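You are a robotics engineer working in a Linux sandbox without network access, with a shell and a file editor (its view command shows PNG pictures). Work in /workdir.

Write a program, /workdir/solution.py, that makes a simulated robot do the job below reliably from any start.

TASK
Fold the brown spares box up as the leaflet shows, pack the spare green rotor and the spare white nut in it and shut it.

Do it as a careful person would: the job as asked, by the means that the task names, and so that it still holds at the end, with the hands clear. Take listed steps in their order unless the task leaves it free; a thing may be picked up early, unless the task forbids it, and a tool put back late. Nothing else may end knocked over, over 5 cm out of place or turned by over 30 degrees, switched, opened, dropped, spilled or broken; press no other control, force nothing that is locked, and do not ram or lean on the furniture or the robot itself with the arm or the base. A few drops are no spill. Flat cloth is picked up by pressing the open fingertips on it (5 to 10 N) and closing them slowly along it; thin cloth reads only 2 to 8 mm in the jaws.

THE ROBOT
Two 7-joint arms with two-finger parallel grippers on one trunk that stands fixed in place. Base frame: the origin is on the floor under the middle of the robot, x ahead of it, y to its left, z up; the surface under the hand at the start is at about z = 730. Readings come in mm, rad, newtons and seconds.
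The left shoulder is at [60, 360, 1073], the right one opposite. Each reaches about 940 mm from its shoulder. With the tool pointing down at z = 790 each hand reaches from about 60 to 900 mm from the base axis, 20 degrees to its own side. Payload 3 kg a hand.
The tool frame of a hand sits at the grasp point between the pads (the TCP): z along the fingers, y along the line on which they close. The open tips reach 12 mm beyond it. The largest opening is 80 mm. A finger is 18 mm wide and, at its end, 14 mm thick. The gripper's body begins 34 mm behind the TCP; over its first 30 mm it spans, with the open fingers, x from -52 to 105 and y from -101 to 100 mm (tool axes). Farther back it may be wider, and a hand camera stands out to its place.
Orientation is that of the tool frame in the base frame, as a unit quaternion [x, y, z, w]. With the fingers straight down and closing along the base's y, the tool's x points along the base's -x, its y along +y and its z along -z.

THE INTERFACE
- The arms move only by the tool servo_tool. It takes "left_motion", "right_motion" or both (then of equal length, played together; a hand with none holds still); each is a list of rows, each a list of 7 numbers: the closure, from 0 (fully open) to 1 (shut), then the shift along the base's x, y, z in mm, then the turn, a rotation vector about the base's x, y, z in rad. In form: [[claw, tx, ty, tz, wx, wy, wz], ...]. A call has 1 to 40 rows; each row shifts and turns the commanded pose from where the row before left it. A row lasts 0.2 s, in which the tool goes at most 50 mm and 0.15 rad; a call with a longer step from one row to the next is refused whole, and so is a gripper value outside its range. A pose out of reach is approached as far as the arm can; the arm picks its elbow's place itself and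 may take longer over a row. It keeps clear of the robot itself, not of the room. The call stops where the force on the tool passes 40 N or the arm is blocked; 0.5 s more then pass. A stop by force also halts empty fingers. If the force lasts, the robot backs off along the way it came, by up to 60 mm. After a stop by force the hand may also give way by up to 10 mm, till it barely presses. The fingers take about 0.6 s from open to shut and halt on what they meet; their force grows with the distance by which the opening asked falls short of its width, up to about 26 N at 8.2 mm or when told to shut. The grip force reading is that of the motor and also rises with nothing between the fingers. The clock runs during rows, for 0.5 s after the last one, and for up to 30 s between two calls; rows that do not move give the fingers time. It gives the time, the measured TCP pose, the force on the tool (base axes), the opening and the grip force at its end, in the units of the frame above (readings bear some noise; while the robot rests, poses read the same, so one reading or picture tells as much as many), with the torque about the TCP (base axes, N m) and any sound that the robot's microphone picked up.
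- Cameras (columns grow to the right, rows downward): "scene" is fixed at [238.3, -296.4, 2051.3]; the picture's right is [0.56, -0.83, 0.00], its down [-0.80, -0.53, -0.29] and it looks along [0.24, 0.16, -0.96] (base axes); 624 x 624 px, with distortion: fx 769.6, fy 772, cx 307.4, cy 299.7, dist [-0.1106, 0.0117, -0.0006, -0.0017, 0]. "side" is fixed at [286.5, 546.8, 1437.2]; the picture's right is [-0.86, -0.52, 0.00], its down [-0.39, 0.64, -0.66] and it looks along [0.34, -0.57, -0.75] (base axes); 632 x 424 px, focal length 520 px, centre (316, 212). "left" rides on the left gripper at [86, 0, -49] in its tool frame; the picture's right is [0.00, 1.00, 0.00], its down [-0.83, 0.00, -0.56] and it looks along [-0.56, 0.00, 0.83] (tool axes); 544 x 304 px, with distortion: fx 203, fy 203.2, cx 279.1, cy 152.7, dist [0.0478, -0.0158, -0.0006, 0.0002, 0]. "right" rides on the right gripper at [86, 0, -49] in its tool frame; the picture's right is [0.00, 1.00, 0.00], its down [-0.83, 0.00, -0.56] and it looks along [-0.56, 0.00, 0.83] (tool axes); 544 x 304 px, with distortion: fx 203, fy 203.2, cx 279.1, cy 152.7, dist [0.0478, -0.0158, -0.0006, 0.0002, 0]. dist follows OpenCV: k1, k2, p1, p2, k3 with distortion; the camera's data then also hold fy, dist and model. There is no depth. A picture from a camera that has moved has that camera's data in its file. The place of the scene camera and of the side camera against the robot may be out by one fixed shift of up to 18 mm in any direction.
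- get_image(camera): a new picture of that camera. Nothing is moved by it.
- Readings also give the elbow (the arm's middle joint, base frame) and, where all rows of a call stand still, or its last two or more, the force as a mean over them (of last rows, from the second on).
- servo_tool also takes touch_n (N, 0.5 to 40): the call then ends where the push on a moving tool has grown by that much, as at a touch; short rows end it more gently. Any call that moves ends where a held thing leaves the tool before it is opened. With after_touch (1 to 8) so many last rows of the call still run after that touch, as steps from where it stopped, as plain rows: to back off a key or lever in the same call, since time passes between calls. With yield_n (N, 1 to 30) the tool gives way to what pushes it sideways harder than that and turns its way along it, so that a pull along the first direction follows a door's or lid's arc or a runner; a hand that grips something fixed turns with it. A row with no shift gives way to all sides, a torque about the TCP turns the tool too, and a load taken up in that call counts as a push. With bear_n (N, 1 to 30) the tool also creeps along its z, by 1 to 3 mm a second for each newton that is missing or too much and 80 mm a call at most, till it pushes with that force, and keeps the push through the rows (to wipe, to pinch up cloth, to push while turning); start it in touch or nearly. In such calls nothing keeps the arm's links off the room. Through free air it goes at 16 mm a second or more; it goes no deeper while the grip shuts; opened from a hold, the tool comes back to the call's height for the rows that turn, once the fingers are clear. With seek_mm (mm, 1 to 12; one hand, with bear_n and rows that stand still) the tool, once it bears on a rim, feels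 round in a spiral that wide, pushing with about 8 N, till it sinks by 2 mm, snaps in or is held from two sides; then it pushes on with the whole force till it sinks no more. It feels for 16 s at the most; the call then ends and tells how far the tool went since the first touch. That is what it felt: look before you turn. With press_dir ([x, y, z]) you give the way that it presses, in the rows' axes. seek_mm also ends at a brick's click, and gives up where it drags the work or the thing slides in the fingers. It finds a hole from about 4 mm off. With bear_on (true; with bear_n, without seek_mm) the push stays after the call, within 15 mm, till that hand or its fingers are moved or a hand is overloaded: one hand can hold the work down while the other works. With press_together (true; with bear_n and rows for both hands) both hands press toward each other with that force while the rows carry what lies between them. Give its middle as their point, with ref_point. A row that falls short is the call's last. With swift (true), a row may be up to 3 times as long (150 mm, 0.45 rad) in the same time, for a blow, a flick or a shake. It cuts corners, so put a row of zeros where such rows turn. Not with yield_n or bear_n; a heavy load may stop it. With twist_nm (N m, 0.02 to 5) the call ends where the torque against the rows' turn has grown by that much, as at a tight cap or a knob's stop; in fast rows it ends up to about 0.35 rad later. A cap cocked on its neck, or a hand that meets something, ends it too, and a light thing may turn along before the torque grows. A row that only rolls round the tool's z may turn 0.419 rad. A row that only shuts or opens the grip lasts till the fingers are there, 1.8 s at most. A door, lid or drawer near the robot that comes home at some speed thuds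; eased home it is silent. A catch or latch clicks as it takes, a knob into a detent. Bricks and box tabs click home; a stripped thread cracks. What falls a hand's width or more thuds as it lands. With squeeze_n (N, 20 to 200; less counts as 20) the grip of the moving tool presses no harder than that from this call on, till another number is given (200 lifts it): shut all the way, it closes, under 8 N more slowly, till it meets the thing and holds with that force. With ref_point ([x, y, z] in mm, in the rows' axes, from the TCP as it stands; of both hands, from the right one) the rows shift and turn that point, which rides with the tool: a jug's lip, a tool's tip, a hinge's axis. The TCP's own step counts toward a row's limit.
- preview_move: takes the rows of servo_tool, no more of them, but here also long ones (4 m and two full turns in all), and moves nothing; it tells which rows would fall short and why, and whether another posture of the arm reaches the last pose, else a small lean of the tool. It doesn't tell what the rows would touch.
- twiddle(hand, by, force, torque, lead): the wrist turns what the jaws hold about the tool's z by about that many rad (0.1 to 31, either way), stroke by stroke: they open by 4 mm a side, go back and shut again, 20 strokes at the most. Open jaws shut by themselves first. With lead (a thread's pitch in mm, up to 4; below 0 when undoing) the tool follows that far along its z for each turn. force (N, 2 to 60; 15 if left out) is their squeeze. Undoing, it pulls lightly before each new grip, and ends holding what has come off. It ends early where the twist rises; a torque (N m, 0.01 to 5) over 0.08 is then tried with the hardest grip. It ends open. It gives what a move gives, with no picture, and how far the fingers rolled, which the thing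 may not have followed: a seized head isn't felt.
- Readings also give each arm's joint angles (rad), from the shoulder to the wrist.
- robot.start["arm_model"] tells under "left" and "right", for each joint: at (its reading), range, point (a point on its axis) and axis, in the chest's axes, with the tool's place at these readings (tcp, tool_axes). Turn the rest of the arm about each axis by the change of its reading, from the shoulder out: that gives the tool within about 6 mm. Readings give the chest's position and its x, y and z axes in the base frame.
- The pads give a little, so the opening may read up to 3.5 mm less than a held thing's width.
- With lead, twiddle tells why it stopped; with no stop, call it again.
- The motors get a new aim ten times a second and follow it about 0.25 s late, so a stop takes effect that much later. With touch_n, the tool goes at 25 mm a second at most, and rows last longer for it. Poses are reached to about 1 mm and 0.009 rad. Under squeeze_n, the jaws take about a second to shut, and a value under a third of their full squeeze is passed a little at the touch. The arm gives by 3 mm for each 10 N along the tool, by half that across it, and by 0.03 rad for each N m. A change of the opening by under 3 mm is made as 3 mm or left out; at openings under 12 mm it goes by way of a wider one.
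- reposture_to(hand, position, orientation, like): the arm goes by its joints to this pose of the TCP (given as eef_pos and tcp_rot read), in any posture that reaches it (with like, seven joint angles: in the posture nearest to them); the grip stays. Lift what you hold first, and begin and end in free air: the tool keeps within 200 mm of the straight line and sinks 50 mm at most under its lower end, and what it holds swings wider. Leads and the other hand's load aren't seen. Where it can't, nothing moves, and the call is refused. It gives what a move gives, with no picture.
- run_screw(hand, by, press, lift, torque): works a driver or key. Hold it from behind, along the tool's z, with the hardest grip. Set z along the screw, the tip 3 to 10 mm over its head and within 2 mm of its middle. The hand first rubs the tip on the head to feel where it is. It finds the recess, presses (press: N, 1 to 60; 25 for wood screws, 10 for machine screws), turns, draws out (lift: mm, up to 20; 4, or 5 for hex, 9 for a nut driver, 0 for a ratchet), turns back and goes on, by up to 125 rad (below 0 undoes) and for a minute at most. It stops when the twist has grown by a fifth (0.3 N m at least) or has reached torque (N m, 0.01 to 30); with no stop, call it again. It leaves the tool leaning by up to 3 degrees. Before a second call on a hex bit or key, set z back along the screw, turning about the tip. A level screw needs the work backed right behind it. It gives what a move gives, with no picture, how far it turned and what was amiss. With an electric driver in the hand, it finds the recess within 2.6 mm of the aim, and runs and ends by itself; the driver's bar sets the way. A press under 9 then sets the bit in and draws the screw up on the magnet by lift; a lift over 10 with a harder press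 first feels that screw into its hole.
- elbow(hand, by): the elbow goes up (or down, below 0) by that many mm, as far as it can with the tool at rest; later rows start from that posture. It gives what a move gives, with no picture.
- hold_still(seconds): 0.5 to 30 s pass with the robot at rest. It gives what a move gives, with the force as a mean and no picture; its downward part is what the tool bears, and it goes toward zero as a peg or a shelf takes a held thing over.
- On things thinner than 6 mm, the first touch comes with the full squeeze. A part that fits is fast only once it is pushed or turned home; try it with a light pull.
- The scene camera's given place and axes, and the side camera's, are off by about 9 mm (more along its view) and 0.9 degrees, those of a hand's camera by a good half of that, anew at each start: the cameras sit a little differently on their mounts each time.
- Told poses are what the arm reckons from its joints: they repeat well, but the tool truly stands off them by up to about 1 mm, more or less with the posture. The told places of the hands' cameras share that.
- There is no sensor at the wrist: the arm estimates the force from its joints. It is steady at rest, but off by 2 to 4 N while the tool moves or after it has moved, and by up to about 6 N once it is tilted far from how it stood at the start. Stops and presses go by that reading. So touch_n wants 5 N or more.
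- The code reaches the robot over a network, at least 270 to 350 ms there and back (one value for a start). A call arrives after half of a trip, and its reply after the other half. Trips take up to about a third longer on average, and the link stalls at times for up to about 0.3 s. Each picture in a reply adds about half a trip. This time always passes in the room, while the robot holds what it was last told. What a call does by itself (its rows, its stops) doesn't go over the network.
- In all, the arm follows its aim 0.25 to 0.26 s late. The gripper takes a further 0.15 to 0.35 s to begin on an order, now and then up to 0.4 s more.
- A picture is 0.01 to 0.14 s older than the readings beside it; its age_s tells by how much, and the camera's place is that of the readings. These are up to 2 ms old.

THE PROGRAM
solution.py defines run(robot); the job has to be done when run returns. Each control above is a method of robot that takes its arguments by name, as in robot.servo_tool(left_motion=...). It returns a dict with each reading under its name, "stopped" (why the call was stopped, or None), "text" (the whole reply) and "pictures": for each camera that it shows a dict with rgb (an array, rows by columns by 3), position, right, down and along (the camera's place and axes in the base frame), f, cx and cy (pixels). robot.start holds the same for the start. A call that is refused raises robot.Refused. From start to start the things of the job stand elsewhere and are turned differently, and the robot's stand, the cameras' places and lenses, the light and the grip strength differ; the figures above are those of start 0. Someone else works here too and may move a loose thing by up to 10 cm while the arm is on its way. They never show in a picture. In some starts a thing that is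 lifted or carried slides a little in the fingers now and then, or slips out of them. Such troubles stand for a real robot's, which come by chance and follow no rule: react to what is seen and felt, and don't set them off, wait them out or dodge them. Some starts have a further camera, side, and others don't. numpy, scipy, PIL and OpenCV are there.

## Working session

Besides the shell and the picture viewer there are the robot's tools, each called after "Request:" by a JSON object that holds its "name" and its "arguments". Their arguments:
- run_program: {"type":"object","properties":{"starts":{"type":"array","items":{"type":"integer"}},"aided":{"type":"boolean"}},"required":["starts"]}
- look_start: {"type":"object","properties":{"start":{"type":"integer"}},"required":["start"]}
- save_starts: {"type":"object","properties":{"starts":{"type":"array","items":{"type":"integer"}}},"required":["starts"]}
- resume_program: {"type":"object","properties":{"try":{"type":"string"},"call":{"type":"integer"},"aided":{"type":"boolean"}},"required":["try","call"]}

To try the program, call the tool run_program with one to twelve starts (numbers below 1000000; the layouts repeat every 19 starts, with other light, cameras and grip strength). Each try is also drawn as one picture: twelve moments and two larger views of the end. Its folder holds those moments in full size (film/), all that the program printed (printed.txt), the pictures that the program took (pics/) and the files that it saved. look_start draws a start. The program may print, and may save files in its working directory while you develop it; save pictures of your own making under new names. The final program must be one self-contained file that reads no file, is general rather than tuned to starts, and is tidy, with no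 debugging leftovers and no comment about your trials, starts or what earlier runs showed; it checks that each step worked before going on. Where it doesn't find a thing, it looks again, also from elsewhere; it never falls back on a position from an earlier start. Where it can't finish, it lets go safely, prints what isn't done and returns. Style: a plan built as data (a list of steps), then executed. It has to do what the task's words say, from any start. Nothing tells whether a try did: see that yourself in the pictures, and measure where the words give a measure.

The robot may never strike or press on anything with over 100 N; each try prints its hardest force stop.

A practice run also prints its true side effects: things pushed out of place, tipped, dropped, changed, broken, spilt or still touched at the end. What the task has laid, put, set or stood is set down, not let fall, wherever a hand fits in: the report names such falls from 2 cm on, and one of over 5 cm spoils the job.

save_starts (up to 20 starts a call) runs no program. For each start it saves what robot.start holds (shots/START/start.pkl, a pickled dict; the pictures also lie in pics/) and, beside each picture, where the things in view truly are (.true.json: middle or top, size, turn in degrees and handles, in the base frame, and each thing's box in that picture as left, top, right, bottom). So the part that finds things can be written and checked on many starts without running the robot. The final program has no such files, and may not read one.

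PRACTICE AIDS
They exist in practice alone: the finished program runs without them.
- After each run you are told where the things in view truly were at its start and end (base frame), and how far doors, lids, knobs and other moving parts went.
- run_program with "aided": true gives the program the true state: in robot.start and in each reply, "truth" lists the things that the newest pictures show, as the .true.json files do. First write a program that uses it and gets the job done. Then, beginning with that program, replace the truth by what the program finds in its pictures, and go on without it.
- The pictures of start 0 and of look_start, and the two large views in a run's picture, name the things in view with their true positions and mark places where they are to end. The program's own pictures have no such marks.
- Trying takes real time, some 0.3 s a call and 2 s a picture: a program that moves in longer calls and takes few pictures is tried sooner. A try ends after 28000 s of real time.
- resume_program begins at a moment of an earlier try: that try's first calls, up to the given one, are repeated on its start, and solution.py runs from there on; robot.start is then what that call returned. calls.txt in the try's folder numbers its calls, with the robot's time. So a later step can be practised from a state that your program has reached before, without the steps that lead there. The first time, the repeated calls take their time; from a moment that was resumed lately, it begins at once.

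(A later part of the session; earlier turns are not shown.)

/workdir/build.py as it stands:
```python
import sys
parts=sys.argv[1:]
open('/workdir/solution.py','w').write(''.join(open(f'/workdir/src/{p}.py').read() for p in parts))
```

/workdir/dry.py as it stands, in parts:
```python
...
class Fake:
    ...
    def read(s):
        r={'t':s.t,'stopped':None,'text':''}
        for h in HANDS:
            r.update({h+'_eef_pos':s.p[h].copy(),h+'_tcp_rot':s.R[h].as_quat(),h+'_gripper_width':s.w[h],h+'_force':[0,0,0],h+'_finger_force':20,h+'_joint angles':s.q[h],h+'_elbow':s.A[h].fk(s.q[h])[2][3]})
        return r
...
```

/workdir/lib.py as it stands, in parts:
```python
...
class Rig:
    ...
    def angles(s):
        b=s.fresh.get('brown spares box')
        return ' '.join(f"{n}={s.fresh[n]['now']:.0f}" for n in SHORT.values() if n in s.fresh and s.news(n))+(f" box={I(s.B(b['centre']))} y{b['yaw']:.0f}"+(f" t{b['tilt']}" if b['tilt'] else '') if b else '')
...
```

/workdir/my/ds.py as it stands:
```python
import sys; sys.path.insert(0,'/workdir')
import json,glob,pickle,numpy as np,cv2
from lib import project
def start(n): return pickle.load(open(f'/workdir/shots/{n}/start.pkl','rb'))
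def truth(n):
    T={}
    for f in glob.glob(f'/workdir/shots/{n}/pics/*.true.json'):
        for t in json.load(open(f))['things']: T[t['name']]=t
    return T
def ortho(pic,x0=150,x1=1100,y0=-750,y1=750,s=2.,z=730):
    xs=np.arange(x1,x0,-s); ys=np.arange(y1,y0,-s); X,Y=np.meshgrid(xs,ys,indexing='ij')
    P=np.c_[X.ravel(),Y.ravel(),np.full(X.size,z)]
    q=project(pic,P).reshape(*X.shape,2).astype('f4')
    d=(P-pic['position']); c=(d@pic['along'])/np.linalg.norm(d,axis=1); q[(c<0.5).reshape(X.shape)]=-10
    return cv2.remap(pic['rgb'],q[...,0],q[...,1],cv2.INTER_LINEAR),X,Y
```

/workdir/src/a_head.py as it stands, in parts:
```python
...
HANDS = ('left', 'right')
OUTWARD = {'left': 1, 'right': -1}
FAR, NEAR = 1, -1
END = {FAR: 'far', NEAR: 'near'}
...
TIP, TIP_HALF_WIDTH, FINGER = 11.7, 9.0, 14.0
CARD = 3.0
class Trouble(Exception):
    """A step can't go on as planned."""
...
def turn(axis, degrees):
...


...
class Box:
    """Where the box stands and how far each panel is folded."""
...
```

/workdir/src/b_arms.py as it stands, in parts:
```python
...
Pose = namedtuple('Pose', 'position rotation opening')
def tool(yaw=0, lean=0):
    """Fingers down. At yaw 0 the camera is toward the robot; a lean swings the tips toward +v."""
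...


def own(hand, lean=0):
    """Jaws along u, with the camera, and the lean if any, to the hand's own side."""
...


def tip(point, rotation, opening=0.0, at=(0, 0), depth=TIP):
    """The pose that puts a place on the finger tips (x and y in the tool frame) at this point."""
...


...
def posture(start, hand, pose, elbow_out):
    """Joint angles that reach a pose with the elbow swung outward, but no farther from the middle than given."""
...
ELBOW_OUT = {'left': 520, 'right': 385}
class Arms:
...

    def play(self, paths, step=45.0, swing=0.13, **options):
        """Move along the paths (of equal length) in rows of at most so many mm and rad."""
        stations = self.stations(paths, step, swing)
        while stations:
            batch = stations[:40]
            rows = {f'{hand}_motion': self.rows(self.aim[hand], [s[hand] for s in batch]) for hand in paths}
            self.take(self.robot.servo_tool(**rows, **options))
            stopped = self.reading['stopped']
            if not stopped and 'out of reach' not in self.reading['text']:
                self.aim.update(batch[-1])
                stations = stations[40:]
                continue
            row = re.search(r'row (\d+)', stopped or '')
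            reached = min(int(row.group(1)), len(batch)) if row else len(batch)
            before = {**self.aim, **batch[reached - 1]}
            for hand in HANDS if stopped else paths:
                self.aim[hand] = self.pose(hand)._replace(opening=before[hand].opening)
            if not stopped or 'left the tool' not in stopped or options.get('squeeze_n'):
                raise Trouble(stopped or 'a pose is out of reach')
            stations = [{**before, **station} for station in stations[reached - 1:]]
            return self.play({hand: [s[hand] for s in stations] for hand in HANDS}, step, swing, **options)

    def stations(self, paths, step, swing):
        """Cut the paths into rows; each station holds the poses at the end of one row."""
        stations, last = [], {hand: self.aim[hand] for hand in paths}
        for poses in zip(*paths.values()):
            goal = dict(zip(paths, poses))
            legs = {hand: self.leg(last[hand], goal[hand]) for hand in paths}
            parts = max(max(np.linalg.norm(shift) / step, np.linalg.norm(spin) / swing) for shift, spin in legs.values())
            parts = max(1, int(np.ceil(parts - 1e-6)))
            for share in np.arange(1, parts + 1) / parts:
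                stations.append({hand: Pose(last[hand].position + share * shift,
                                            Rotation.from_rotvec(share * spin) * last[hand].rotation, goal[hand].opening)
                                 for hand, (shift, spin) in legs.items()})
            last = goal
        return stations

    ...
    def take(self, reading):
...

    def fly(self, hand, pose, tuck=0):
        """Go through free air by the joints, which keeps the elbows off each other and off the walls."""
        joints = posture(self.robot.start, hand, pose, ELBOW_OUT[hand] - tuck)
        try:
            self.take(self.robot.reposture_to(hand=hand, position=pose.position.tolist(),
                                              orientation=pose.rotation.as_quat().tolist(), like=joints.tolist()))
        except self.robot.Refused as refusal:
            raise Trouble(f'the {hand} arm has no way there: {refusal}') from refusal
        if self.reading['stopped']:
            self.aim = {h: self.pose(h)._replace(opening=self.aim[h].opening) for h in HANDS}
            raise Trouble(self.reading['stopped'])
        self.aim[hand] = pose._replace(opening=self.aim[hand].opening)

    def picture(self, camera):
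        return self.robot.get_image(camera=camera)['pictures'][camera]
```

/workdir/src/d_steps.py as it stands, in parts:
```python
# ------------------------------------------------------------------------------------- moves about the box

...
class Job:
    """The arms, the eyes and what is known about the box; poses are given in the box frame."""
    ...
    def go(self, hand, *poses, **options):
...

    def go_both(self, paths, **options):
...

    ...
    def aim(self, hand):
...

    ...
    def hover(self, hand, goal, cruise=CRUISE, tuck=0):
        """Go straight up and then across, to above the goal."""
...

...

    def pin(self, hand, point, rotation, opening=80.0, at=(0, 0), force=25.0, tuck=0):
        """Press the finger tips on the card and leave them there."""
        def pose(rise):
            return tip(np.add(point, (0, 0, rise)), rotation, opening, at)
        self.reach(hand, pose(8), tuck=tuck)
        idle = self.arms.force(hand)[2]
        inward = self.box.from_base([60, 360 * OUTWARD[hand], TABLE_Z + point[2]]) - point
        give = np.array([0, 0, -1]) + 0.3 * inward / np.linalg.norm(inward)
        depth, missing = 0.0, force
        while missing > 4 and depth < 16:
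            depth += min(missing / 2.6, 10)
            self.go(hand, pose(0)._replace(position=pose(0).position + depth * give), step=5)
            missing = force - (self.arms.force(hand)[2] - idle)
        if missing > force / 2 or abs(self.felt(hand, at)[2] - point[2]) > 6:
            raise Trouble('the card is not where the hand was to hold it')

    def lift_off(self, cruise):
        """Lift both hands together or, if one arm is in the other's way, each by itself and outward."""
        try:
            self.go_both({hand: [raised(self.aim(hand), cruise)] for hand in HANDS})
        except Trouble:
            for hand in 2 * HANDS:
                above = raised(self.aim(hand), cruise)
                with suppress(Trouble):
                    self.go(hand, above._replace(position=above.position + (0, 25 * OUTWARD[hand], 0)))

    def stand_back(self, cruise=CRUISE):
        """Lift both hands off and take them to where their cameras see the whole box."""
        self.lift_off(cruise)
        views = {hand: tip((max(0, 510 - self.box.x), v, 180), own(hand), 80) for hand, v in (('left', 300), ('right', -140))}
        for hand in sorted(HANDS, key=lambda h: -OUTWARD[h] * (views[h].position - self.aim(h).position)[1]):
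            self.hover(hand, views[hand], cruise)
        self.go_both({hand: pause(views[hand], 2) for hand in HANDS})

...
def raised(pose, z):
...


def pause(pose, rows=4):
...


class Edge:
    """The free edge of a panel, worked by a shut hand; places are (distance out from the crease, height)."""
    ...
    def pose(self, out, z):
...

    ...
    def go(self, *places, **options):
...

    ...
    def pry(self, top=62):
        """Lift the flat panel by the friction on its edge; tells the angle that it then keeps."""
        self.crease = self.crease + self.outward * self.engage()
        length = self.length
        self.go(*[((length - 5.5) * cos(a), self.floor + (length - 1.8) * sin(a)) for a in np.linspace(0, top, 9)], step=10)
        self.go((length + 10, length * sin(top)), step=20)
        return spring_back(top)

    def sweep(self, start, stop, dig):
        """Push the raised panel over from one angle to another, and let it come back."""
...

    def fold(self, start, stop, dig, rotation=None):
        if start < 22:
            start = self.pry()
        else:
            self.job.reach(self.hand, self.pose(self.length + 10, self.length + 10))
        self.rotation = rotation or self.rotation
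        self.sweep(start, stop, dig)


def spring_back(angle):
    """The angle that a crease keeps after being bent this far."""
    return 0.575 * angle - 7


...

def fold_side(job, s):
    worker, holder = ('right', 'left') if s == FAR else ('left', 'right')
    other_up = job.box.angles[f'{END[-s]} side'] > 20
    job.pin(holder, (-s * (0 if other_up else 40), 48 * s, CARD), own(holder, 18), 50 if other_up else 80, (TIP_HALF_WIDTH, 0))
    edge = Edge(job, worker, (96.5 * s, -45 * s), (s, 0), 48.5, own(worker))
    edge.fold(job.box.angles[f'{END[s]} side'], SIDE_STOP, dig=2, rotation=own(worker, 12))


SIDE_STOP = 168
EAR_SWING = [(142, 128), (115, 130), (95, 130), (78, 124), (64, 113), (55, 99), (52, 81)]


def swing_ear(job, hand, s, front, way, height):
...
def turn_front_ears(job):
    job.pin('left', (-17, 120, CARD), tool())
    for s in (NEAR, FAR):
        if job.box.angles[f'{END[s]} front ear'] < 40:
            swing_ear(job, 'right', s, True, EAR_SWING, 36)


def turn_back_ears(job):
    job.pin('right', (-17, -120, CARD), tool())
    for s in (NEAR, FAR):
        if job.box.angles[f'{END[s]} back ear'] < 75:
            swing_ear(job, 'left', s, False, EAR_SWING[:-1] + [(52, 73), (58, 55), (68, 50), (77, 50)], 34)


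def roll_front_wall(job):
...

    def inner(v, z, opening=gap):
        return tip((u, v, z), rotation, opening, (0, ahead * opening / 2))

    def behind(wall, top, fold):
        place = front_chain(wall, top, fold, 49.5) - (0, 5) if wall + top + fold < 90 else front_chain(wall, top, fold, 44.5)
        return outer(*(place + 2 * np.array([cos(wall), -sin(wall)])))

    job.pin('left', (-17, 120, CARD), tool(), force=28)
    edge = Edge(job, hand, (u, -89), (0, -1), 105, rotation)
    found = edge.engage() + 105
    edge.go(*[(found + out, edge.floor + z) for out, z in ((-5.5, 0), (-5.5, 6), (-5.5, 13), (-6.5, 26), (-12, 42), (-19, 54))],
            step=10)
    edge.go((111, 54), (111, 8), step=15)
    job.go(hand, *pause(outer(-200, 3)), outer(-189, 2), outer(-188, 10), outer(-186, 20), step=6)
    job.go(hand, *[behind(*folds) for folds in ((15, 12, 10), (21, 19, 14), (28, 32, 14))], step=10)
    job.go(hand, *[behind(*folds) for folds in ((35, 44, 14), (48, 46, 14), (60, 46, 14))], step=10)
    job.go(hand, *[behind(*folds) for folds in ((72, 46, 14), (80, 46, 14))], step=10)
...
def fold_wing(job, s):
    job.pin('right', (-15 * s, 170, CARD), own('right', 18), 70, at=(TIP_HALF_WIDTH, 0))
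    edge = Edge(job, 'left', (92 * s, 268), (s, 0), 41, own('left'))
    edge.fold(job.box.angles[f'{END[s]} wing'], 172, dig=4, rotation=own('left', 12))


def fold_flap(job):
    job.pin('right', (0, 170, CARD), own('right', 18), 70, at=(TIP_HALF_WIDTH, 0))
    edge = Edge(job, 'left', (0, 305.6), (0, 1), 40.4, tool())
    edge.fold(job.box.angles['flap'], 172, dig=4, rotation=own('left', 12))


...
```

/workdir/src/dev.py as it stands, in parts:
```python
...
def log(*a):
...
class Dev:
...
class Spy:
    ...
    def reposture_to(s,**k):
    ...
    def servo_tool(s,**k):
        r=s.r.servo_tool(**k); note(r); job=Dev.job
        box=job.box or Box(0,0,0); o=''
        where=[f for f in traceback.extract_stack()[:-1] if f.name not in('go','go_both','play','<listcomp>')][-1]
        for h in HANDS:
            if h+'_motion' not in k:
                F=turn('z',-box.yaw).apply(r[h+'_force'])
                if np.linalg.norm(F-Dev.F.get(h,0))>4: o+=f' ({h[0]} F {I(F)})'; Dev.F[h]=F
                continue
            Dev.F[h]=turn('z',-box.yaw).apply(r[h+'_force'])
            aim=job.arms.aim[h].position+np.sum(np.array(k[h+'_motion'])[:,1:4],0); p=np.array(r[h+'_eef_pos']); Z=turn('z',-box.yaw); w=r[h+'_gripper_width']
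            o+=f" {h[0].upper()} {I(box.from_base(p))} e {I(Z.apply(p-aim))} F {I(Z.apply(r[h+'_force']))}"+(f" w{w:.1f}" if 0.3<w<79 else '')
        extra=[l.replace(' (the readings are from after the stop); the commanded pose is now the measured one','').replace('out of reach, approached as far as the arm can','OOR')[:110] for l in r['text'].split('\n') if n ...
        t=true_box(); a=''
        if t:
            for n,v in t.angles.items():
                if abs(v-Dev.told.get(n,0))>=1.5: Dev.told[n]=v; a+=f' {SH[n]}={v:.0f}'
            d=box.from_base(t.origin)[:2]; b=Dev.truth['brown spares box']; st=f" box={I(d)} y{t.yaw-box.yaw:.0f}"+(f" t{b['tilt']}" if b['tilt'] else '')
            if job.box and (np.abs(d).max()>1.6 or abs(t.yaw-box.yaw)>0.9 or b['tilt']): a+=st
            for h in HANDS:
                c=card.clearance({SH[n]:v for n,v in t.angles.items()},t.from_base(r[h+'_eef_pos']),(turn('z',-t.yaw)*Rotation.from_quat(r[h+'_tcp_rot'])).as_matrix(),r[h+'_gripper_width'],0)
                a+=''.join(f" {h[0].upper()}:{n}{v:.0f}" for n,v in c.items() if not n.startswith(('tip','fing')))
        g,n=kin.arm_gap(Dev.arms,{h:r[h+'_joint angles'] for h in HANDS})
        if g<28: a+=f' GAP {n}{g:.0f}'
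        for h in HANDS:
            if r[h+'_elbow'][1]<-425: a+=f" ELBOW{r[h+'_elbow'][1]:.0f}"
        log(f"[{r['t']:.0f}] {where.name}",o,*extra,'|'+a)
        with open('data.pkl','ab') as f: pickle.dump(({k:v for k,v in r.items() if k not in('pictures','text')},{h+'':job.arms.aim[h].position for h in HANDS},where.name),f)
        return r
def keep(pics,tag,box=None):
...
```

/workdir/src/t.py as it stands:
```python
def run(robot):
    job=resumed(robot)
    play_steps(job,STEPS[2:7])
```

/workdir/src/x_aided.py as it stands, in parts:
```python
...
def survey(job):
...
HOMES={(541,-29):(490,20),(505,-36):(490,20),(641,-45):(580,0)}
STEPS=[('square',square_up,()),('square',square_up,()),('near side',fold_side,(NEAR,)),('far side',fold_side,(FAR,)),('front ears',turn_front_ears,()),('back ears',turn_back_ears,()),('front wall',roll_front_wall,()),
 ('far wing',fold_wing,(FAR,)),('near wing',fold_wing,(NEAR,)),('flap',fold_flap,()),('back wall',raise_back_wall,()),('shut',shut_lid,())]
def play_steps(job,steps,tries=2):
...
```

```bash
cd /workdir && grep -h -c "" runs/0[2-6]*/log.txt | paste -sd+ | bc; grep "passed its limit" runs/0[0-6]*/log.txt | cut -c1-190 | sed 's/ the force on the tool passed its limit//' | tail -30; my/D 148 151
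```

```text
runs/022_start0/log.txt:[51]   R [-114.9 -172.1   12.2] e[ 0.1 -2.1  1.5] F[ 0.9  0.1 -1.9] T[-5  4  8] w10.1 f2 stopped in row 4 (right hand): at 40 N
runs/022_start0/log.txt:[74]   R [-114.9 -170.9   12.1] e[ 0.1 -2.9  1.4] F[-0.8 -0.3 -2.2] T[ 22 -23   7] w6.8 f0 stopped in row 4 (right hand): at 40
runs/022_start0/log.txt:[79]   R [-114.2 -171.2   12.1] e[-0.2 -3.2  1.4] F[ 0.   0.6 -2.2] T[-15 -15   1] w5.5 f0 stopped in row 4 (right hand): at 40
runs/022_start0/log.txt:[90]   R [-114.5 -170.1   12.2] e[-0.5 -1.1  1.5] F[-1.2 -1.1 -1.4] T[  2 -21   4] w5.5 f0 stopped in row 4 (right hand): at 40
runs/022_start0/log.txt:[103]   R [-112.9 -173.1   11.9] e[ 1.1 -3.1  1.2] F[-1.6 -1.3  2.5] T[ 9  7 -7] w6.5 f0 stopped in row 4 (right hand): at 40 N
runs/023_start0/log.txt:[25] 90  R [-120.  -132.7   51. ] e[  0.  -31.2  -0.7] F[-2.8  1.1 -2.5] T[-22 -33  10] w0.8 f0 stopped in row 6 (right hand): 
runs/027_start0/log.txt:[69] 110  L [-53.6  55.7  54.4] e[-12.4   0.7   2.7] F[-0.4 -1.4 -1.3] T[30 -5 -7] w80.0 f0 stopped in row 7 (right hand): at 4
runs/028_start0/log.txt:[76] 100  L [-50.8  54.7  55.2] e[-2.8 -0.3  2. ] F[-1.5 -0.6 -1.4] T[17 -9  4] w80.0 f0 R [  1.6 -57.7  16.3] e[ 4.2  1.9 12.3] F[-0.7 -1.6 -2.9] T[ 14 -17 -19] w80.
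runs/030_start0/log.txt:[106] RF135  R 72,-108,34 e 10,-40,6 F -2,2,-2 stopped in row 2 (right hand): at 45 N (the readings are from after the | RS=81 
runs/035_start0/log.txt:[239] g  R 52,-71,60 e 0,-2,17 F -2,-2,5 w42.2 f1 stopped in row 3 (right hand): at 43 N (the readings are from after the | LS=
runs/035_start0/log.txt:[242] h  R 53,-70,60 e 1,3,25 F -1,-1,3 w38.4 f1 stopped in row 7 (right hand): at 45 N (the readings are from after the | LS=8
runs/035_start0/log.txt:[244] i  R 54,-74,58 e 2,5,30 F -1,-5,4 w29.1 f2 stopped in row 8 (right hand): at 48 N (the readings are from after the | RF=1
runs/035_start0/log.txt:[247] j  R 55,-81,41 e 3,1,15 F -4,-4,7 w19.8 f10 stopped in row 12 (right hand): at 44 N (the readings are from after th | LS=
runs/036_start0/log.txt:[238] i  R 1,-70,67 e 1,3,28 F -3,-4,4 w42.6 f0 stopped in row 2 (right hand): at 45 N (the readings are from after the | LS=78
runs/036_start0/log.txt:[240] j  R 3,-68,67 e 3,9,35 F -3,0,6 w30.0 f0 stopped in row 8 (right hand): at 47 N (the readings are from after the | LS=81 
runs/038_start0/log.txt:[234] h  R 0,-76,66 e 0,-1,18 F -2,-3,1 w43.7 f0 stopped in row 2 (right hand): at 46 N (the readings are from after the | RF=1
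runs/038_start0/log.txt:[236] i  R 1,-72,67 e 1,2,25 F -3,-2,6 w37.4 f0 stopped in row 7 (right hand): at 46 N (the readings are from after the | LF=11
runs/038_start0/log.txt:[239] j  R 1,-69,64 e 1,8,31 F -1,1,1 w29.8 f1 stopped in row 8 (right hand): at 50 N (the readings are from after the | LS=86 
runs/038_start0/log.txt:[241] k  R 2,-70,65 e 2,11,37 F -2,0,3 w22.0 f0 stopped in row 8 (right hand): at 53 N (the readings are from after the | LF=11
runs/042_start1/log.txt:[11] press  L 1,230,16 e 1,0,8 F -1,1,1 R -1,-40,15 e -1,0,8 F -1,0,1 w0.8 f0 stopped in row 3 (right hand): at 40 N (the readi
runs/043_start0/log.txt:[158] i  R 52,-71,61 e 2,4,19 F 0,0,-1 w50.7 f0 stopped in row 3 (right hand): at 46 N (the readings are from after the | LS=90
runs/044_start0/log.txt:[215] arc  R 53,-200,24 e 1,-16,-17 F 0,-1,-1 stopped in row 5 (left hand): at 40 N (the readings are from after the  | IW=1 bo
runs/046_start0/log.txt:[164] g  R 52,-72,67 e 2,7,20 F 2,-1,1 w31.9 f0 stopped in row 3 (right hand): at 40 N (the readings are from after the | LF=10
runs/046_start0/log.txt:[167] h  R 53,-73,69 e 3,7,29 F -1,-4,5 w29.4 f2 stopped in row 8 (right hand): at 47 N (the readings are from after the | LS=7
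runs/046_start0/log.txt:[169] i  R 55,-71,70 e 5,11,39 F 2,2,3 w17.5 f1 stopped in row 7 (right hand): at 44 N (the readings are from after the | LF=89
runs/046_start0/log.txt:[171] j  R 55,-70,71 e 5,12,48 F -2,-1,2 w17.5 f0 stopped in row 8 (right hand): at 46 N (the readings are from after the |  bo
runs/046_start0/log.txt:[173] pinch  R 57,-72,70 e 7,13,47 F -1,-7,7 w8.4 f0 stopped in row 2 (right hand): at 60 N (the readings are from after the | 
runs/046_start0/log.txt:[174] free  R 58,-72,70 e 8,13,-32 F 0,-1,2 w19.2 f0 stopped in row 2 (right hand): at 45 N (the readings are from after the | 
runs/063_start0/log.txt:[456] 92  L 0,-28,80 e 0,0,19 F -2,1,9 stopped in row 1 (left hand): at 43 N (the readings are from after the  | WT=83 LW=122 R
runs/064_start0/log.txt:[456] 80  L 2,-15,108 e 2,11,22 F 0,0,5 R 3,-96,65 e 3,-5,-6 F -1,-3,-7 stopped in row 3 (left hand): at 47 N (the readings are
149.1 reach | [484.5, 138.5, 745.0] F -2,-2,-0 q -25,43,44,132,-67,31,69 | [342.0, -98.4, 784.3] F 2,-2,-3 q 28,15,11,157,-19,9,-29 180 l6/l6 stopped in row 3 (left hand): the force on the tool passed its limit at 40 N (the readings are from after the stop); the commanded pose is now the measured one
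150.6 lift_off | [485.0, 138.9, 854.1] F -1,0,-1 q -42,30,65,138,-47,37,56 | [342.0, -98.8, 856.2] F 0,-1,-3 q 21,-1,22,159,1,21,-43 177 l6/l6 bash: bc: command not found
```

```bash
cd /workdir && python3 - <<'E'
s=open('src/b_arms.py').read()
a=s.index('    def play(self'); b=s.index('    def stations(')
s=s[:a]+'''    def play(self, paths, step=45.0, swing=0.13, restarts=2, **options):
        """Move along the paths (of equal length) in rows of at most so many mm and rad."""
        stations = self.stations(paths, step, swing)
        while stations:
            batch = stations[:40]
            rows = {f'{hand}_motion': self.rows(self.aim[hand], [s[hand] for s in batch]) for hand in paths}
            self.take(self.robot.servo_tool(**rows, **options))
            stopped = self.reading['stopped']
            if stopped:
                row = re.search(r'row (\\d+)', stopped)
                reached = min(int(row.group(1)), len(batch)) - 1 if row else len(batch) - 1
                self.aim.update(batch[reached])
                self.recover(paths, restarts, 'left the tool' in stopped and 'squeeze_n' not in options)
                rest = {hand: [station[hand] for station in stations[reached:]] for hand in paths}
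                return self.play(rest, step, swing, restarts - 1, **options)
            self.aim.update(batch[-1])
            if 'out of reach' in self.reading['text']:
                self.settle(paths)
                raise Trouble('a pose is out of reach')
            stations = stations[40:]

    def settle(self, hands):
        for hand in hands:
            self.aim[hand] = self.pose(hand)._replace(opening=self.aim[hand].opening)

    def recover(self, moving, restarts, harmless=False):
        """A stop eases both hands. If it came from the hand that only holds, press again; else give the move up."""
        stopped = self.reading['stopped']
        held = {hand: [self.aim[hand]] for hand in HANDS if hand not in moving}
        self.settle(HANDS)
        if not restarts or not (harmless or any(f'({hand} hand)' in stopped for hand in held)):
            raise Trouble(stopped)
        if held:
            self.play(held, step=4, restarts=0)

'''+s[b:]
a=s.index('    def fly(self'); b=s.index('    def picture(')
s=s[:a]+'''    def fly(self, hand, pose, tuck=0, restarts=2):
        """Go through free air by the joints, which keeps the elbows off each other and off the walls."""
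        joints = posture(self.robot.start, hand, pose, ELBOW_OUT[hand] - tuck)
        try:
            self.take(self.robot.reposture_to(hand=hand, position=pose.position.tolist(),
                                              orientation=pose.rotation.as_quat().tolist(), like=joints.tolist()))
        except self.robot.Refused as refusal:
            raise Trouble(f'the {hand} arm has no way there: {refusal}') from refusal
        if self.reading['stopped']:
            self.recover([hand], restarts)
            return self.fly(hand, pose, tuck, restarts - 1)
        self.aim[hand] = pose._replace(opening=self.aim[hand].opening)

'''+s[b:]
open('src/b_arms.py','w').write(s)
s=open('src/d_steps.py').read()
s=s.replace("SIDE_STOP = 168","SIDE_STOP = 152")
s=s.replace('''        """Lift the flat panel by the friction on its edge; tells the angle that it then keeps."""''','''        """Lift the flat panel by the friction on its edge, so that it stays a little raised."""''')
s=s.replace('''        return spring_back(top)
''','')
s=s.replace('''            start = self.pry()
''','''            self.pry()
            start = 16
''')
a=s.index('def spring_back'); b=s.index('# ------------------------------------------',a)
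s=s[:a]+s[b:]
s=s.replace("job.pin('right', (-17, -120, CARD), tool())\n    for s in (NEAR, FAR):","job.pin('right', (0, -86, 51), own('right', 10), force=15)\n    for s in (NEAR, FAR):")
s=s.replace("    job.pin('left', (-17, 120, CARD), tool())\n","    job.pin('left', (-17, 120, CARD), tool(), force=17)\n")
s=s.replace("edge = Edge(job, hand, (u, -89), (0, -1), 105, rotation)","edge = Edge(job, hand, (0, -89), (0, -1), 105, rotation)")
s=s.replace("force=25.0","force=22.0").replace("force=28","force=25")
open('src/d_steps.py','w').write(s)
s=open('src/x_aided.py').read()
s=s.replace("('back ears',turn_back_ears,()),('front wall',roll_front_wall,()),\n ","('front wall',roll_front_wall,()),\n ('back ears',turn_back_ears,()),")
open('src/x_aided.py','w').write(s)
s=open('src/dev.py').read()
s=s.replace("if f.name not in('go','go_both','play','<listcomp>')","if f.name not in('go','go_both','play','recover','<listcomp>')")
open('src/dev.py','w').write(s)
E
python3 dry.py 490,20 "front wall" "back ears"; python3 build.py a_head b_arms d_steps dev x_aided t
```

```text
--- box 490.0 20.0
survey        7s  sink 52 (flyl<dry)
front wall   69s  hand 3 (roll_front_wall) elbowR 412 (roll_front_wall)
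total 122
```

Request:
{"name": "resume_program", "arguments": {"try": "070_start0", "call": 33, "aided": true}}

```text
start 0: the program ran to its end; ended at 292 s after 121 calls; force stops 0; side effects: none; picture: runs/073_start0/film.png
truly, at the start (base frame, mm): brown spares box middle [541.0, -29.0, 731.0], turned -7.0 degrees; spare green rotor middle [562.0, -396.0, 746.0], turned -139.0 degrees; brown spares box inside top [541.0, -27.0, 733.0], turned -7.0 degrees; spare white nut middle [550.0, -301.0, 743.0], turned -169.0 degrees; brown spares box right side middle [661.0, -43.0, 731.0], turned to 0.0 degrees (shut 90.0, open 0.0); brown spares box right back ear middle [674.0, 69.0, 731.0], turned to 0.0 degrees (shut 90.0, open 0.0); brown spares box back wall middle [554.0, 83.0, 731.0], turned to -0.0 degrees (shut 90.0, open 0.0); brown spares box right front ear middle [647.0, -157.0, 731.0], turned to -0.0 degrees (shut 90.0, open 0.0); brown spares box front wall middle [528.0, -142.0, 731.0], turned to -0.0 degrees (shut 90.0, open 0.0); brown spares box wall top middle [525.0, -169.0, 731.0], turned to -0.0 degrees (shut 90.0, open 0.0); brown spares box left side middle [421.0, -15.0, 731.0], turned to 0.0 degrees (shut 90.0, open 0.0); brown spares box right lid wing middle [677.0, 181.0, 731.0], turned to 0.0 degrees (shut 90.0, open 0.0); spares box leaflet middle [903.0, -4.0, 863.0], turned -87.0 degrees; brown spares box lid middle [567.0, 191.0, 731.0], turned to 0.0 degrees (shut 90.0, open 0.0); brown spares box inner wall middle [521.0, -196.0, 731.0], turned to 0.0 degrees (shut 90.0, open 0.0); brown spares box left back ear middle [435.0, 97.0, 731.0], turned to 0.0 degrees (shut 90.0, open 0.0)
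truly, at the end (base frame, mm): brown spares box middle [494.0, 19.0, 732.0], turned -5.0 degrees; spare green rotor middle [562.0, -396.0, 746.0], turned -139.0 degrees; brown spares box inside top [494.0, 20.0, 733.0], turned -5.0 degrees; spare white nut middle [550.0, -301.0, 743.0], turned -169.0 degrees; brown spares box wall top middle [486.0, -67.0, 780.0], turned to 87.5 degrees (shut 90.0, open 0.0); brown spares box front wall middle [486.0, -70.0, 756.0], turned to 89.4 degrees (shut 90.0, open 0.0); brown spares box inner wall middle [486.0, -63.0, 756.0], turned to 91.6 degrees (shut 90.0, open 0.0); brown spares box right front ear middle [553.0, -73.0, 756.0], turned to 89.6 degrees (shut 90.0, open 0.0); brown spares box lid flap middle [524.0, 342.0, 732.0], turned to 0.0 degrees (shut 90.0, open 0.0); brown spares box left front ear middle [419.0, -61.0, 756.0], turned to 89.6 degrees (shut 90.0, open 0.0); brown spares box lid middle [514.0, 239.0, 731.0], turned to 0.0 degrees (shut 90.0, open 0.0); brown spares box right lid wing middle [625.0, 232.0, 732.0], turned to 0.1 degrees (shut 90.0, open 0.0); brown spares box right side middle [590.0, 10.0, 756.0], turned to 89.1 degrees (shut 90.0, open 0.0); brown spares box left lid wing middle [404.0, 252.0, 732.0], turned to 0.1 degrees (shut 90.0, open 0.0); brown spares box left side middle [397.0, 28.0, 756.0], turned to 89.1 degrees (shut 90.0, open 0.0); brown spares box back wall middle [504.0, 132.0, 732.0], turned to -0.0 degrees (shut 90.0, open 0.0)
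truly, parts that move: brown spares box right side turns from 90 (shut) to 0 (open) degrees: 0 at the start, 0 to 136.9 on the way, 89.1 at the end; brown spares box right back ear turns from 90 (shut) to 0 (open) degrees: 0 at the start, -3.4 to 172 on the way, 89.3 at the end; brown spares box back wall turns from 90 (shut) to 0 (open) degrees: -0 at the start, -0 to -0 on the way, -0 at the end; brown spares box right front ear turns from 90 (shut) to 0 (open) degrees: -0 at the start, -3.5 to 129.7 on the way, 89.6 at the end; brown spares box front wall turns from 90 (shut) to 0 (open) degrees: -0 at the start, -0 to 90.6 on the way, 89.4 at the end; brown spares box wall top turns from 90 (shut) to 0 (open) degrees: -0 at the start, -0.8 to 92.5 on the way, 87.5 at the end; brown spares box left side turns from 90 (shut) to 0 (open) degrees: 0 at the start, 0 to 142.4 on the way, 89.1 at the end; brown spares box right lid wing turns from 90 (shut) to 0 (open) degrees: 0 at the start, 0 to 0.1 on the way, 0.1 at the end
```

```bash
cd /workdir && C=150 my/L | grep -v "engage.*|$"
```

```text
/workdir/runs/073_start0
== near side
[65] pin  R 39,-43,17 e 1,1,8 F -1,0,15 |
[78] engage  L -155,45,13 e -3,0,0 F -8,0,-1 | box=2,-1 y-0
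[80] pry  L -126,46,54 e 1,1,0 F -1,0,0 | LS=23 box=5,-1 y-1
[82] pry  L -165,45,54 e 0,0,0 F 0,-1,0 | box=5,-1 y-1
[84] sweep  L -163,47,19 e 0,0,-1 F -2,-2,-1 | box=5,-1 y-1
[88] sweep  L -71,47,38 e -2,-1,6 F -8,2,13 (r F 2,-2,14) | LS=142 LF=-14 LB=-14 box=5,-1 y-1
[90] sweep  L -122,48,91 e 0,0,1 F 0,-1,-1 | LS=74 LF=-6 LB=-6 box=5,-1 y-1
[92] lift_off  L -121,48,125 e 0,0,0 F -2,-2,0 R 38,-44,125 e 0,0,0 F -1,0,-6 | box=4,-1 y-1
[98] stand_back  L 14,300,192 e 0,0,0 F -2,0,0 R 14,-140,191 e 0,0,0 F 0,2,-2 | box=4,-1 y-1
  -> LS=74 LF=-6 LB=-6 at 500,18 y-1.6 clicks 0
== far side
[104] pin  L -1,43,17 e 1,-1,8 F -3,0,21 w50.2 |
[117] engage  R 155,-46,15 e 3,-1,2 F 10,1,-4 | RS=2
[119] pry  R 127,-45,54 e 0,0,0 F -1,1,-1 | RS=24 box=-2,-1 y-1
[121] pry  R 165,-45,55 e -1,0,0 F -4,0,-3 | box=-2,-1 y-1
[122] sweep  R 163,-47,20 e 0,0,0 F 0,1,-1 | box=-2,-1 y-1
[126] sweep  (l F -12,3,24) R 71,-47,38 e 1,0,6 F 1,-1,9 | RS=137 RF=-4 RB=-3 box=-9,1 y-4
[129] sweep  R 121,-47,90 e -1,0,1 F -1,0,-2 | RS=114 RF=-1 RB=-1 box=-8,0 y-4 L:body-RS-4
[131] lift_off  L -2,44,125 e 1,0,0 F -1,-2,0 w50.0 R 121,-47,125 e 0,0,0 F -1,1,-4 | RS=71 box=-8,0 y-4
[137] stand_back  L 10,300,192 e 0,0,0 F -2,-2,0 R 10,-140,192 e 0,0,0 F 0,1,-3 | box=-8,0 y-4
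  -> RS=71 LS=73 LF=-6 LB=-6 at 492,18 y-5.8 clicks 0
== front ears
[145] pin  L -17,120,15 e 1,0,7 F -2,0,16 |
[150] reach  R -142,-128,48 e 0,0,0 F -1,0,-3 | LS=57
[154] swing_ear  R -52,-81,48 e 0,0,0 F 0,0,-1 | LS=87 LF=114
[156] swing_ear  R -60,-132,102 e 0,0,0 F -1,0,-4 | LS=73 LF=57
[164] swing_ear  R 51,-81,47 e -1,0,0 F -1,-4,-4 | RS=83 RF=113
[167] swing_ear  R 60,-132,102 e 0,0,0 F -1,0,-2 | RS=70 RF=57
  -> RS=70 RF=57 LS=73 LF=57 LB=-5 at 492,18 y-5.8 clicks 0
== front wall
[184] pin  L -18,120,15 e 1,-1,10 F -5,2,30 |
[199] roll_front_wall  R 0,-185,67 e 0,-2,0 F 0,-4,-4 | FW=22 WT=11 IW=10
[202] roll_front_wall  R 0,-213,20 e 0,1,0 F 0,-1,-2 | FW=4 WT=-1 IW=-0
[206] roll_front_wall  (l F -2,5,27) R 51,-223,32 e 1,-1,0 F 2,-1,-4 w43.1 | FW=11 WT=2 IW=2 box=3,2 y1
[209] roll_front_wall  R 50,-185,84 e 0,-1,1 F -3,-5,-2 w42.8 | FW=28 WT=27 IW=15 box=3,2 y1
[211] roll_front_wall  R 50,-125,100 e 0,0,1 F -4,-3,0 w43.1 | FW=56 WT=52 IW=13 RS=62 RF=72 LS=64 LF=72 box=3,2 y1
[213] roll_front_wall  R 50,-95,95 e 0,0,1 F -5,-3,0 w43.3 | FW=76 RF=92 LF=92 box=3,2 y1
[215] roll_front_wall  R 50,-76,71 e 0,5,7 F -5,4,12 w44.8 | FW=85 WT=71 IW=15 RS=77 RF=122 LS=78 LF=119 box=3,2 y1
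[217] roll_front_wall  R 50,-73,62 e 0,4,6 F -7,1,10 w44.3 | FW=87 WT=82 RS=89 RF=130 LS=89 LF=122 box=3,2 y1
[218] roll_front_wall  R 50,-76,65 e 0,1,2 F -4,-1,0 w43.5 | FW=83 WT=84 IW=12 RS=87 RF=121 LS=87 LF=112 box=3,2 y1
[220] roll_front_wall  R 51,-79,65 e 1,2,3 F -1,2,2 w44.1 | FW=78 WT=86 RF=107 LF=99 box=3,2 y1
[222] roll_front_wall  R 51,-80,65 e 1,1,2 F -1,1,1 w43.9 | FW=77 WT=89 RF=97 LF=89 box=3,2 y1
[224] roll_front_wall  R 51,-78,64 e 1,3,2 F 0,3,0 w44.3 | RF=92 box=3,2 y1
[225] roll_front_wall  R 51,-69,63 e 1,0,1 F 0,-2,1 w43.3 | FW=86 WT=85 IW=9 RF=98 LF=95 box=3,2 y1
[227] roll_front_wall  R 51,-68,63 e 1,0,1 F -2,-1,1 w59.9 | FW=89 WT=83 RF=100 LF=96 box=3,2 y1
[229] roll_front_wall  R 51,-71,51 e 1,0,3 F -3,1,4 w56.8 | FW=85 WT=92 IW=19 RS=91 RF=93 LS=90 LF=89 box=3,2 y1
[231] roll_front_wall  R 51,-70,36 e 1,1,3 F 2,2,2 w42.0 | FW=87 IW=41 RF=90 box=3,1 y1
[234] roll_front_wall  R 51,-79,21 e 1,2,2 F 0,6,-3 w19.9 | WT=83 IW=83 RS=89 box=2,1 y1
[236] roll_front_wall  R 50,-85,21 e 0,1,2 F -1,3,-1 w9.3 | FW=90 WT=71 IW=109 box=2,1 y1
[238] roll_front_wall  R 50,-85,82 e 0,0,0 F -1,0,-4 w24.3 | WT=75 IW=104 box=2,1 y1
[240] roll_front_wall  R 50,-84,69 e 0,0,0 F -1,1,-4 | box=2,1 y1
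[243] roll_front_wall  R 51,-82,63 e 1,2,12 F -7,-6,23 heard: click, click | WT=86 IW=93 box=2,1 y1
[244] lift_off  L -19,121,124 e 0,0,-1 F 0,-1,-1 R 51,-84,125 e 1,0,0 F 0,0,-4 | box=2,1 y1
[253] stand_back  L 18,300,192 e 0,0,0 F -2,-1,-1 R 18,-140,192 e 0,0,0 F 2,-1,-5 | box=2,1 y1
  -> FW=89 WT=88 IW=92 RS=89 RF=90 LS=89 LF=90 LB=-5 at 494,19 y-5.1 clicks 2
== back ears
[258] pin  R 0,-88,63 e 1,1,6 F -3,-1,12 |
[266] swing_ear  L -76,49,46 e 1,-1,0 F 2,-3,0 | LB=172
[270] swing_ear  L -60,132,102 e 0,0,0 F 0,-3,-1 | LB=89
[279] swing_ear  L 76,50,45 e -1,0,0 F -2,-1,-2 | RB=172
[283] swing_ear  L 60,133,102 e 0,1,0 F -1,-1,1 | RB=89
  -> FW=89 WT=88 IW=92 RS=89 RF=90 RB=89 LS=89 LF=90 LB=89 at 494,19 y-5.1 clicks 2
```

```bash
cd /workdir && python3 - <<'E'
s=open('src/d_steps.py').read()
a=s.index("    other_up = job"); b=s.index("    edge.fold(job.box.angles[f'{END[s]} side']")
s=s[:a]+'''    job.pin(holder, (-70 * s, HV * s, CARD), tool(0 if s == FAR else 180))
    edge = Edge(job, worker, (96.5 * s, -WV * s), (s, 0), 48.5, own(worker))
'''+s[b:]
s=s.replace("SIDE_STOP = 152","SIDE_STOP = 152\nimport os\nHV,WV=float(os.environ.get('HV',30)),float(os.environ.get('WV',45))")
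open('src/d_steps.py','w').write(s)
E
for s in "30 45" "20 35" "10 25"; do set -- $s; echo "HV $1 WV $2"; G=99 HV=$1 WV=$2 python3 dry.py 420,80 490,20 580,-20 "near side" "far side" | grep -v "survey\|total\|---"; done
```

```text
HV 30 WV 45
near side    36s  gap 74 (sweep:l7/l7) hand -2 (flyl<stand_back)
far side     36s  gap 55 (pry:l7/knob) hand 3 (sweep)
near side    36s  gap 52 (pry:l7/knob) hand 3 (sweep)
far side     36s  gap 33 (pry:l7/knob) hand 3 (sweep)
near side    36s  gap 25 (pry:l7/knob) hand 3 (sweep)
far side     36s  gap 11 (pry:l7/knob) hand 3 (sweep)
HV 20 WV 35
near side    36s  gap 58 (pry:l7/knob) hand -19 (flyl<stand_back)
far side     36s  gap 39 (pry:l7/knob) hand 1 (sweep)
near side    36s  gap 36 (pry:l7/knob) hand 1 (sweep)
far side     36s  gap 18 (pry:l7/knob) hand 1 (sweep)
near side    36s  gap 10 (pry:l7/knob) hand 1 (sweep)
far side     36s  gap 8 (engage:l6/knob) hand 1 (sweep) elbowR 421 (sweep)
HV 10 WV 25
near side    36s  gap 42 (pry:l7/knob) hand -20 (flyl<stand_back)
far side     36s  gap 24 (pry:l7/knob) hand -5 (sweep)
near side    36s  gap 21 (pry:l7/knob) hand -5 (sweep)
far side     36s  gap 10 (pry:l7/knob) hand -5 (sweep)
near side    36s  gap -2 (pry:l7/knob) hand -5 (sweep)
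far side     36s  gap 3 (pry:l7/knob) hand -5 (sweep) elbowR 425 (sweep)
```

```bash
cd /workdir && python3 - <<'E'
s=open('src/d_steps.py').read()
s=s.replace("    job.pin(holder, (-70 * s, HV * s, CARD), tool(0 if s == FAR else 180))","    job.pin(holder, (-HU * s, HV * s, CARD), turn('y', -LN * s) * tool(180 if s == FAR else 0), at=(-TIP_HALF_WIDTH, 0))")
s=s.replace("HV,WV=","HU,LN=float(os.environ.get('HU',50)),float(os.environ.get('LN',15))\nHV,WV=")
open('src/d_steps.py','w').write(s)
E
for s in "30 45 50 15" "30 45 50 22" "20 35 50 22"; do set -- $s; echo "HV $1 WV $2 HU $3 LN $4"; G=99 HV=$1 WV=$2 HU=$3 LN=$4 python3 dry.py 420,80 490,20 580,-20 "near side" "far side" | grep -v "survey\|total\|---"; done
```

```text
HV 30 WV 45 HU 50 LN 15
near side    36s  gap 58 (flyl<engage:l7/knob) hand -7 (sweep)
far side     36s  gap 74 (pry:l6/knob) hand -7 (sweep)
near side    36s  gap 43 (pry:l6/knob) hand -7 (sweep)
far side     36s  gap 54 (pry:l6/knob) hand -7 (sweep)
near side    36s  gap 29 (pry:l6/knob) hand -7 (sweep)
far side     36s  gap 33 (sweep:l6/knob) hand -7 (sweep)
HV 30 WV 45 HU 50 LN 22
near side    36s  gap 59 (flyl<engage:l7/knob) hand -0 (flyl<stand_back)
far side     36s  gap 85 (sweep:l7/l7) hand -0 (flyl<stand_back)
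near side    36s  gap 52 (sweep:l6/knob) hand 1 (sweep)
far side     36s  gap 71 (sweep:l6/knob) hand 1 (sweep)
near side    36s  gap 37 (sweep:l6/knob) hand 1 (sweep)
far side     36s  gap 44 (sweep:l6/knob) hand 1 (sweep)
HV 20 WV 35 HU 50 LN 22
near side    36s  gap 43 (flyl<engage:l7/knob) hand -17 (flyl<stand_back)
far side     36s  gap 75 (sweep:l7/l7) hand -6 (flyl<stand_back)
near side    36s  gap 36 (sweep:l6/knob) hand 0 (flyl<stand_back)
far side     36s  gap 54 (sweep:l6/knob) hand 1 (sweep)
near side    36s  gap 22 (sweep:l6/knob) hand 1 (sweep)
far side     36s  gap 28 (sweep:l6/knob) hand 1 (sweep)
```

```bash
cd /workdir && python3 - <<'E'
s=open('src/d_steps.py').read()
a=s.index("def fold_side"); b=s.index("EAR_SWING =")
s=s[:a]+'''def fold_side(job, s):
    """The holder's palm must stay clear of the side that is swept over and of the one that already stands."""
    if s == FAR:
        job.pin('left', (-50, 20, CARD), own('left', 15), at=(TIP_HALF_WIDTH, 0))
    else:
        job.pin('right', (74, -25, CARD), tool(180))
    worker = 'right' if s == FAR else 'left'
    edge = Edge(job, worker, (96.5 * s, -35 * s), (s, 0), 48.5, own(worker, 12))
    edge.fold(job.box.angles[f'{END[s]} side'], 152, dig=2)


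'''+s[b:]
s=s.replace("def fold(self, start, stop, dig, rotation=None):","def fold(self, start, stop, dig):").replace("        self.rotation = rotation or self.rotation\n","")
s=s.replace("41, own('left'))","41, own('left', 12))").replace("172, dig=4, rotation=own('left', 12))\n\n\ndef fold_flap","172, dig=4)\n\n\ndef fold_flap")
s=s.replace("40.4, tool())","40.4, own('left', 12))").replace("172, dig=4, rotation=own('left', 12))","172, dig=4)")
open('src/d_steps.py','w').write(s)
s=open('src/x_aided.py').read()
s=s.replace("('near side',fold_side,(NEAR,)),('far side',fold_side,(FAR,))","('far side',fold_side,(FAR,)),('near side',fold_side,(NEAR,))")
open('src/x_aided.py','w').write(s)
E
G=60 python3 dry.py 420,80 490,20 580,-20 "near side" "far side" "far wing" "near wing" flap | grep -v "survey\|total"; grep -n "flip(" runs/05[5-9]*/solution.py | grep -v "def " | cut -c1-200 | tail -8
```

```text
--- box 420.0 80.0
far side     36s  gap 58 (sweep:l7/l7) hand -4 (sweep)
near side    35s  hand -15 (flyl<stand_back)
far wing     36s  gap 54 (lift_off:knob/l6)
near wing    36s  reach 76 (reachl) lim 0 (reachl4) sink 32 (flyl<stand_back)
flap         36s  gap 58 (sweep:l7/l7)
--- box 490.0 20.0
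far side     36s  gap 58 (sweep:l7/l7) hand -4 (sweep)
near side    35s  gap 54 (sweep:l7/knob) hand 7 (sweep)
flap         36s  gap 58 (sweep:l7/l7)
--- box 580.0 -20.0
far side     36s  gap 43 (lift_off:l6/knob) hand -4 (sweep)
near side    35s  gap 26 (sweep:l7/knob) hand 7 (sweep)
flap         36s  gap 58 (sweep:l7/l7)
runs/055_start0/solution.py:12:    flip(G,'left',(92,266),(1,0),41,own('left'),'RW',[120,172],dig=4,R2=own('left',12))
runs/055_start0/solution.py:14:    flip(G,'left',(-92,266),(-1,0),41,own('left'),'LW',[120,172],dig=4,R2=own('left',12))
runs/055_start0/solution.py:16:    flip(G,'left',(0,305.6),(0,1),40.4,own('left'),'FL',[100,145],R2=own('left',12))
runs/056_start0/solution.py:7:    flip(G,'left',(0,305.6),(0,1),40.4,tool(0),'FL',[100,145],R2=own('left',12))
```

```bash
cd /workdir && python3 - <<'E'
s=open('src/d_steps.py').read()
s=s.replace("(-50, 20, CARD), own('left', 15)","(-55, 28, CARD), own('left', 16)").replace("(74, -25, CARD)","(76, -30, CARD)").replace("(96.5 * s, -35 * s)","(96.5 * s, -45 * s)")
s=s.replace("def fold(self, start, stop, dig):","def fold(self, start, stop, dig, rotation=None):").replace("        self.sweep(start, stop, dig)","        self.rotation = rotation or self.rotation\n        self.sweep(start, stop, dig)")
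s=s.replace("40.4, own('left', 12))","40.4, tool())").replace("job.box.angles['flap'], 172, dig=4)","job.box.angles['flap'], 172, dig=4, rotation=own('left', 12))")
a=s.index("    def lift_off"); b=s.index("    def stand_back")
s=s[:a]+'''    def lift_off(self, cruise):
        """Lift both hands and part them or, if one arm is in the other's way, take each by itself up and outward."""
        def above(hand, out):
            pose = raised(self.aim(hand), cruise)
            return pose._replace(position=pose.position + (0, out * OUTWARD[hand], 0))
        try:
            self.go_both({'left': [above('left', 0), above('left', 80)], 'right': pause(above('right', 0), 2)})
        except Trouble:
            for hand in 2 * HANDS:
                with suppress(Trouble):
                    self.go(hand, above(hand, 25))

'''+s[b:]
open('src/d_steps.py','w').write(s)
open('src/t.py','w').write('''def run(robot):
    job=Job(Spy(robot)); Dev.job=job; survey(job)
    T=Dev.truth['spare green rotor']; c=np.array(T['centre']); n=np.array(Dev.truth['spare white nut']['centre']); log(T)
    job.box=Box(c[0],c[1],0)
    job.arms.fly('left',Pose(np.array([500,330,950.]),own('left'),80))
    P=[]
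    for off,z,yaw in (((0,0),60,0),((0,0),110,0),((60,0),60,0),((0,40),45,-30),(tuple(n[:2]-c[:2]),50,0)):
        job.hover('right',tip((*off,z),tool(yaw),80),tuck=0); job.go('right',tip((*off,z),tool(yaw),80)); P.append(job.arms.picture('right'))
    keep(P,'rotor')
''')
E
G=40 python3 dry.py 420,80 490,20 580,-20 "near side" "far side" "far wing" "near wing" flap | grep -v "survey\|total"; python3 - <<'E'
import sys; sys.path.insert(0,'/workdir/my')
from ds import *
for n in range(19):
    T=truth(n); print(n,*[(k.split()[-1],T[k]['centre'][:2],T[k]['yaw']) for k in ('brown spares box','spare green rotor','spare white nut','grey tray','spares box leaflet') if k in T])
E
```

```text
--- box 420.0 80.0
near side    36s  hand 9 (sweep) lim 1 (lift_offl4)
near wing    36s  reach 76 (reachl) lim 0 (reachl4) sink 41 (flyl<stand_back)
--- box 490.0 20.0
near side    36s  hand 9 (sweep)
--- box 580.0 -20.0
near side    36s  hand 9 (sweep)
0 ('box', [541.0, -29.0], -7.0) ('rotor', [562.0, -396.0], -139.0) ('nut', [550.0, -301.0], -169.0) ('leaflet', [903.0, -4.0], -87.0)
1 ('box', [505.0, -36.0], -20.0) ('rotor', [533.0, -379.0], 158.0) ('nut', [612.0, -324.0], 128.0) ('tray', [563.0, -363.0], 128.0) ('leaflet', [915.0, 24.0], -88.0)
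2 ('box', [535.0, -1.0], 5.0) ('rotor', [594.0, -282.0], -38.0) ('nut', [504.0, -313.0], -68.0) ('tray', [561.0, -289.0], -68.0)
3 ('box', [588.0, -5.0], 2.0) ('rotor', [538.0, -287.0], 46.0) ('nut', [558.0, -381.0], 16.0) ('tray', [541.0, -321.0], 16.0) ('leaflet', [969.0, 38.0], -84.0)
4 ('box', [476.0, 54.0], -15.0) ('rotor', [496.0, -352.0], -2.0) ('nut', [441.0, -430.0], -32.0) ('tray', [474.0, -377.0], -32.0) ('leaflet', [798.0, -57.0], -90.0)
5 ('box', [422.0, -3.0], -21.0) ('rotor', [435.0, -359.0], 50.0) ('nut', [461.0, -451.0], 20.0) ('tray', [440.0, -393.0], 20.0) ('leaflet', [800.0, -19.0], -82.0)
6 ('box', [511.0, 91.0], -6.0) ('rotor', [403.0, -259.0], 165.0) ('nut', [475.0, -195.0], 135.0) ('tray', [431.0, -239.0], 135.0) ('leaflet', [798.0, -10.0], -102.0)
7 ('box', [641.0, -5.0], 3.0) ('rotor', [570.0, -367.0], 75.0) ('nut', [633.0, -439.0], 45.0) ('tray', [590.0, -395.0], 45.0)
8 ('box', [498.0, 40.0], -12.0) ('rotor', [566.0, -328.0], 169.0) ('nut', [634.0, -260.0], 139.0) ('tray', [593.0, -307.0], 139.0)
9 ('box', [467.0, 1.0], 24.0) ('rotor', [490.0, -362.0], -95.0) ('nut', [415.0, -302.0], -125.0) ('tray', [465.0, -338.0], -125.0) ('leaflet', [854.0, 51.0], -99.0)
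10 ('box', [409.0, -62.0], -19.0) ('rotor', [390.0, -334.0], 105.0) ('nut', [481.0, -363.0], 75.0) ('tray', [421.0, -348.0], 75.0)
11 ('box', [611.0, 74.0], -8.0) ('rotor', [586.0, -297.0], 19.0) ('nut', [562.0, -389.0], -11.0) ('tray', [574.0, -329.0], -11.0)
12 ('box', [526.0, -3.0], -4.0) ('rotor', [609.0, -348.0], 41.0) ('nut', [623.0, -443.0], 11.0) ('tray', [610.0, -382.0], 11.0)
13 ('box', [591.0, -103.0], -16.0) ('rotor', [571.0, -460.0], -115.0) ('nut', [521.0, -378.0], -145.0) ('tray', [556.0, -429.0], -145.0)
14 ('box', [500.0, 12.0], -13.0) ('rotor', [583.0, -353.0], -113.0) ('nut', [530.0, -273.0], -143.0) ('tray', [567.0, -322.0], -143.0)
15 ('box', [593.0, -70.0], -13.0) ('rotor', [511.0, -347.0], -64.0) ('nut', [417.0, -334.0], -94.0) ('tray', [478.0, -338.0], -94.0) ('leaflet', [919.0, -14.0], -90.0)
16 ('box', [474.0, 76.0], 14.0) ('rotor', [504.0, -333.0], -25.0) ('nut', [422.0, -383.0], -55.0) ('tray', [473.0, -347.0], -55.0)
17 ('box', [509.0, 46.0], -10.0) ('rotor', [492.0, -372.0], -103.0) ('nut', [426.0, -302.0], -133.0) ('tray', [472.0, -345.0], -133.0)
18 ('box', [582.0, -29.0], 32.0) ('rotor', [496.0, -350.0], 123.0) ('nut', [592.0, -351.0], 93.0) ('tray', [530.0, -354.0], 93.0)
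```

```bash
cd /workdir && python3 build.py a_head b_arms d_steps dev x_aided t
```

```text
(no output)
```

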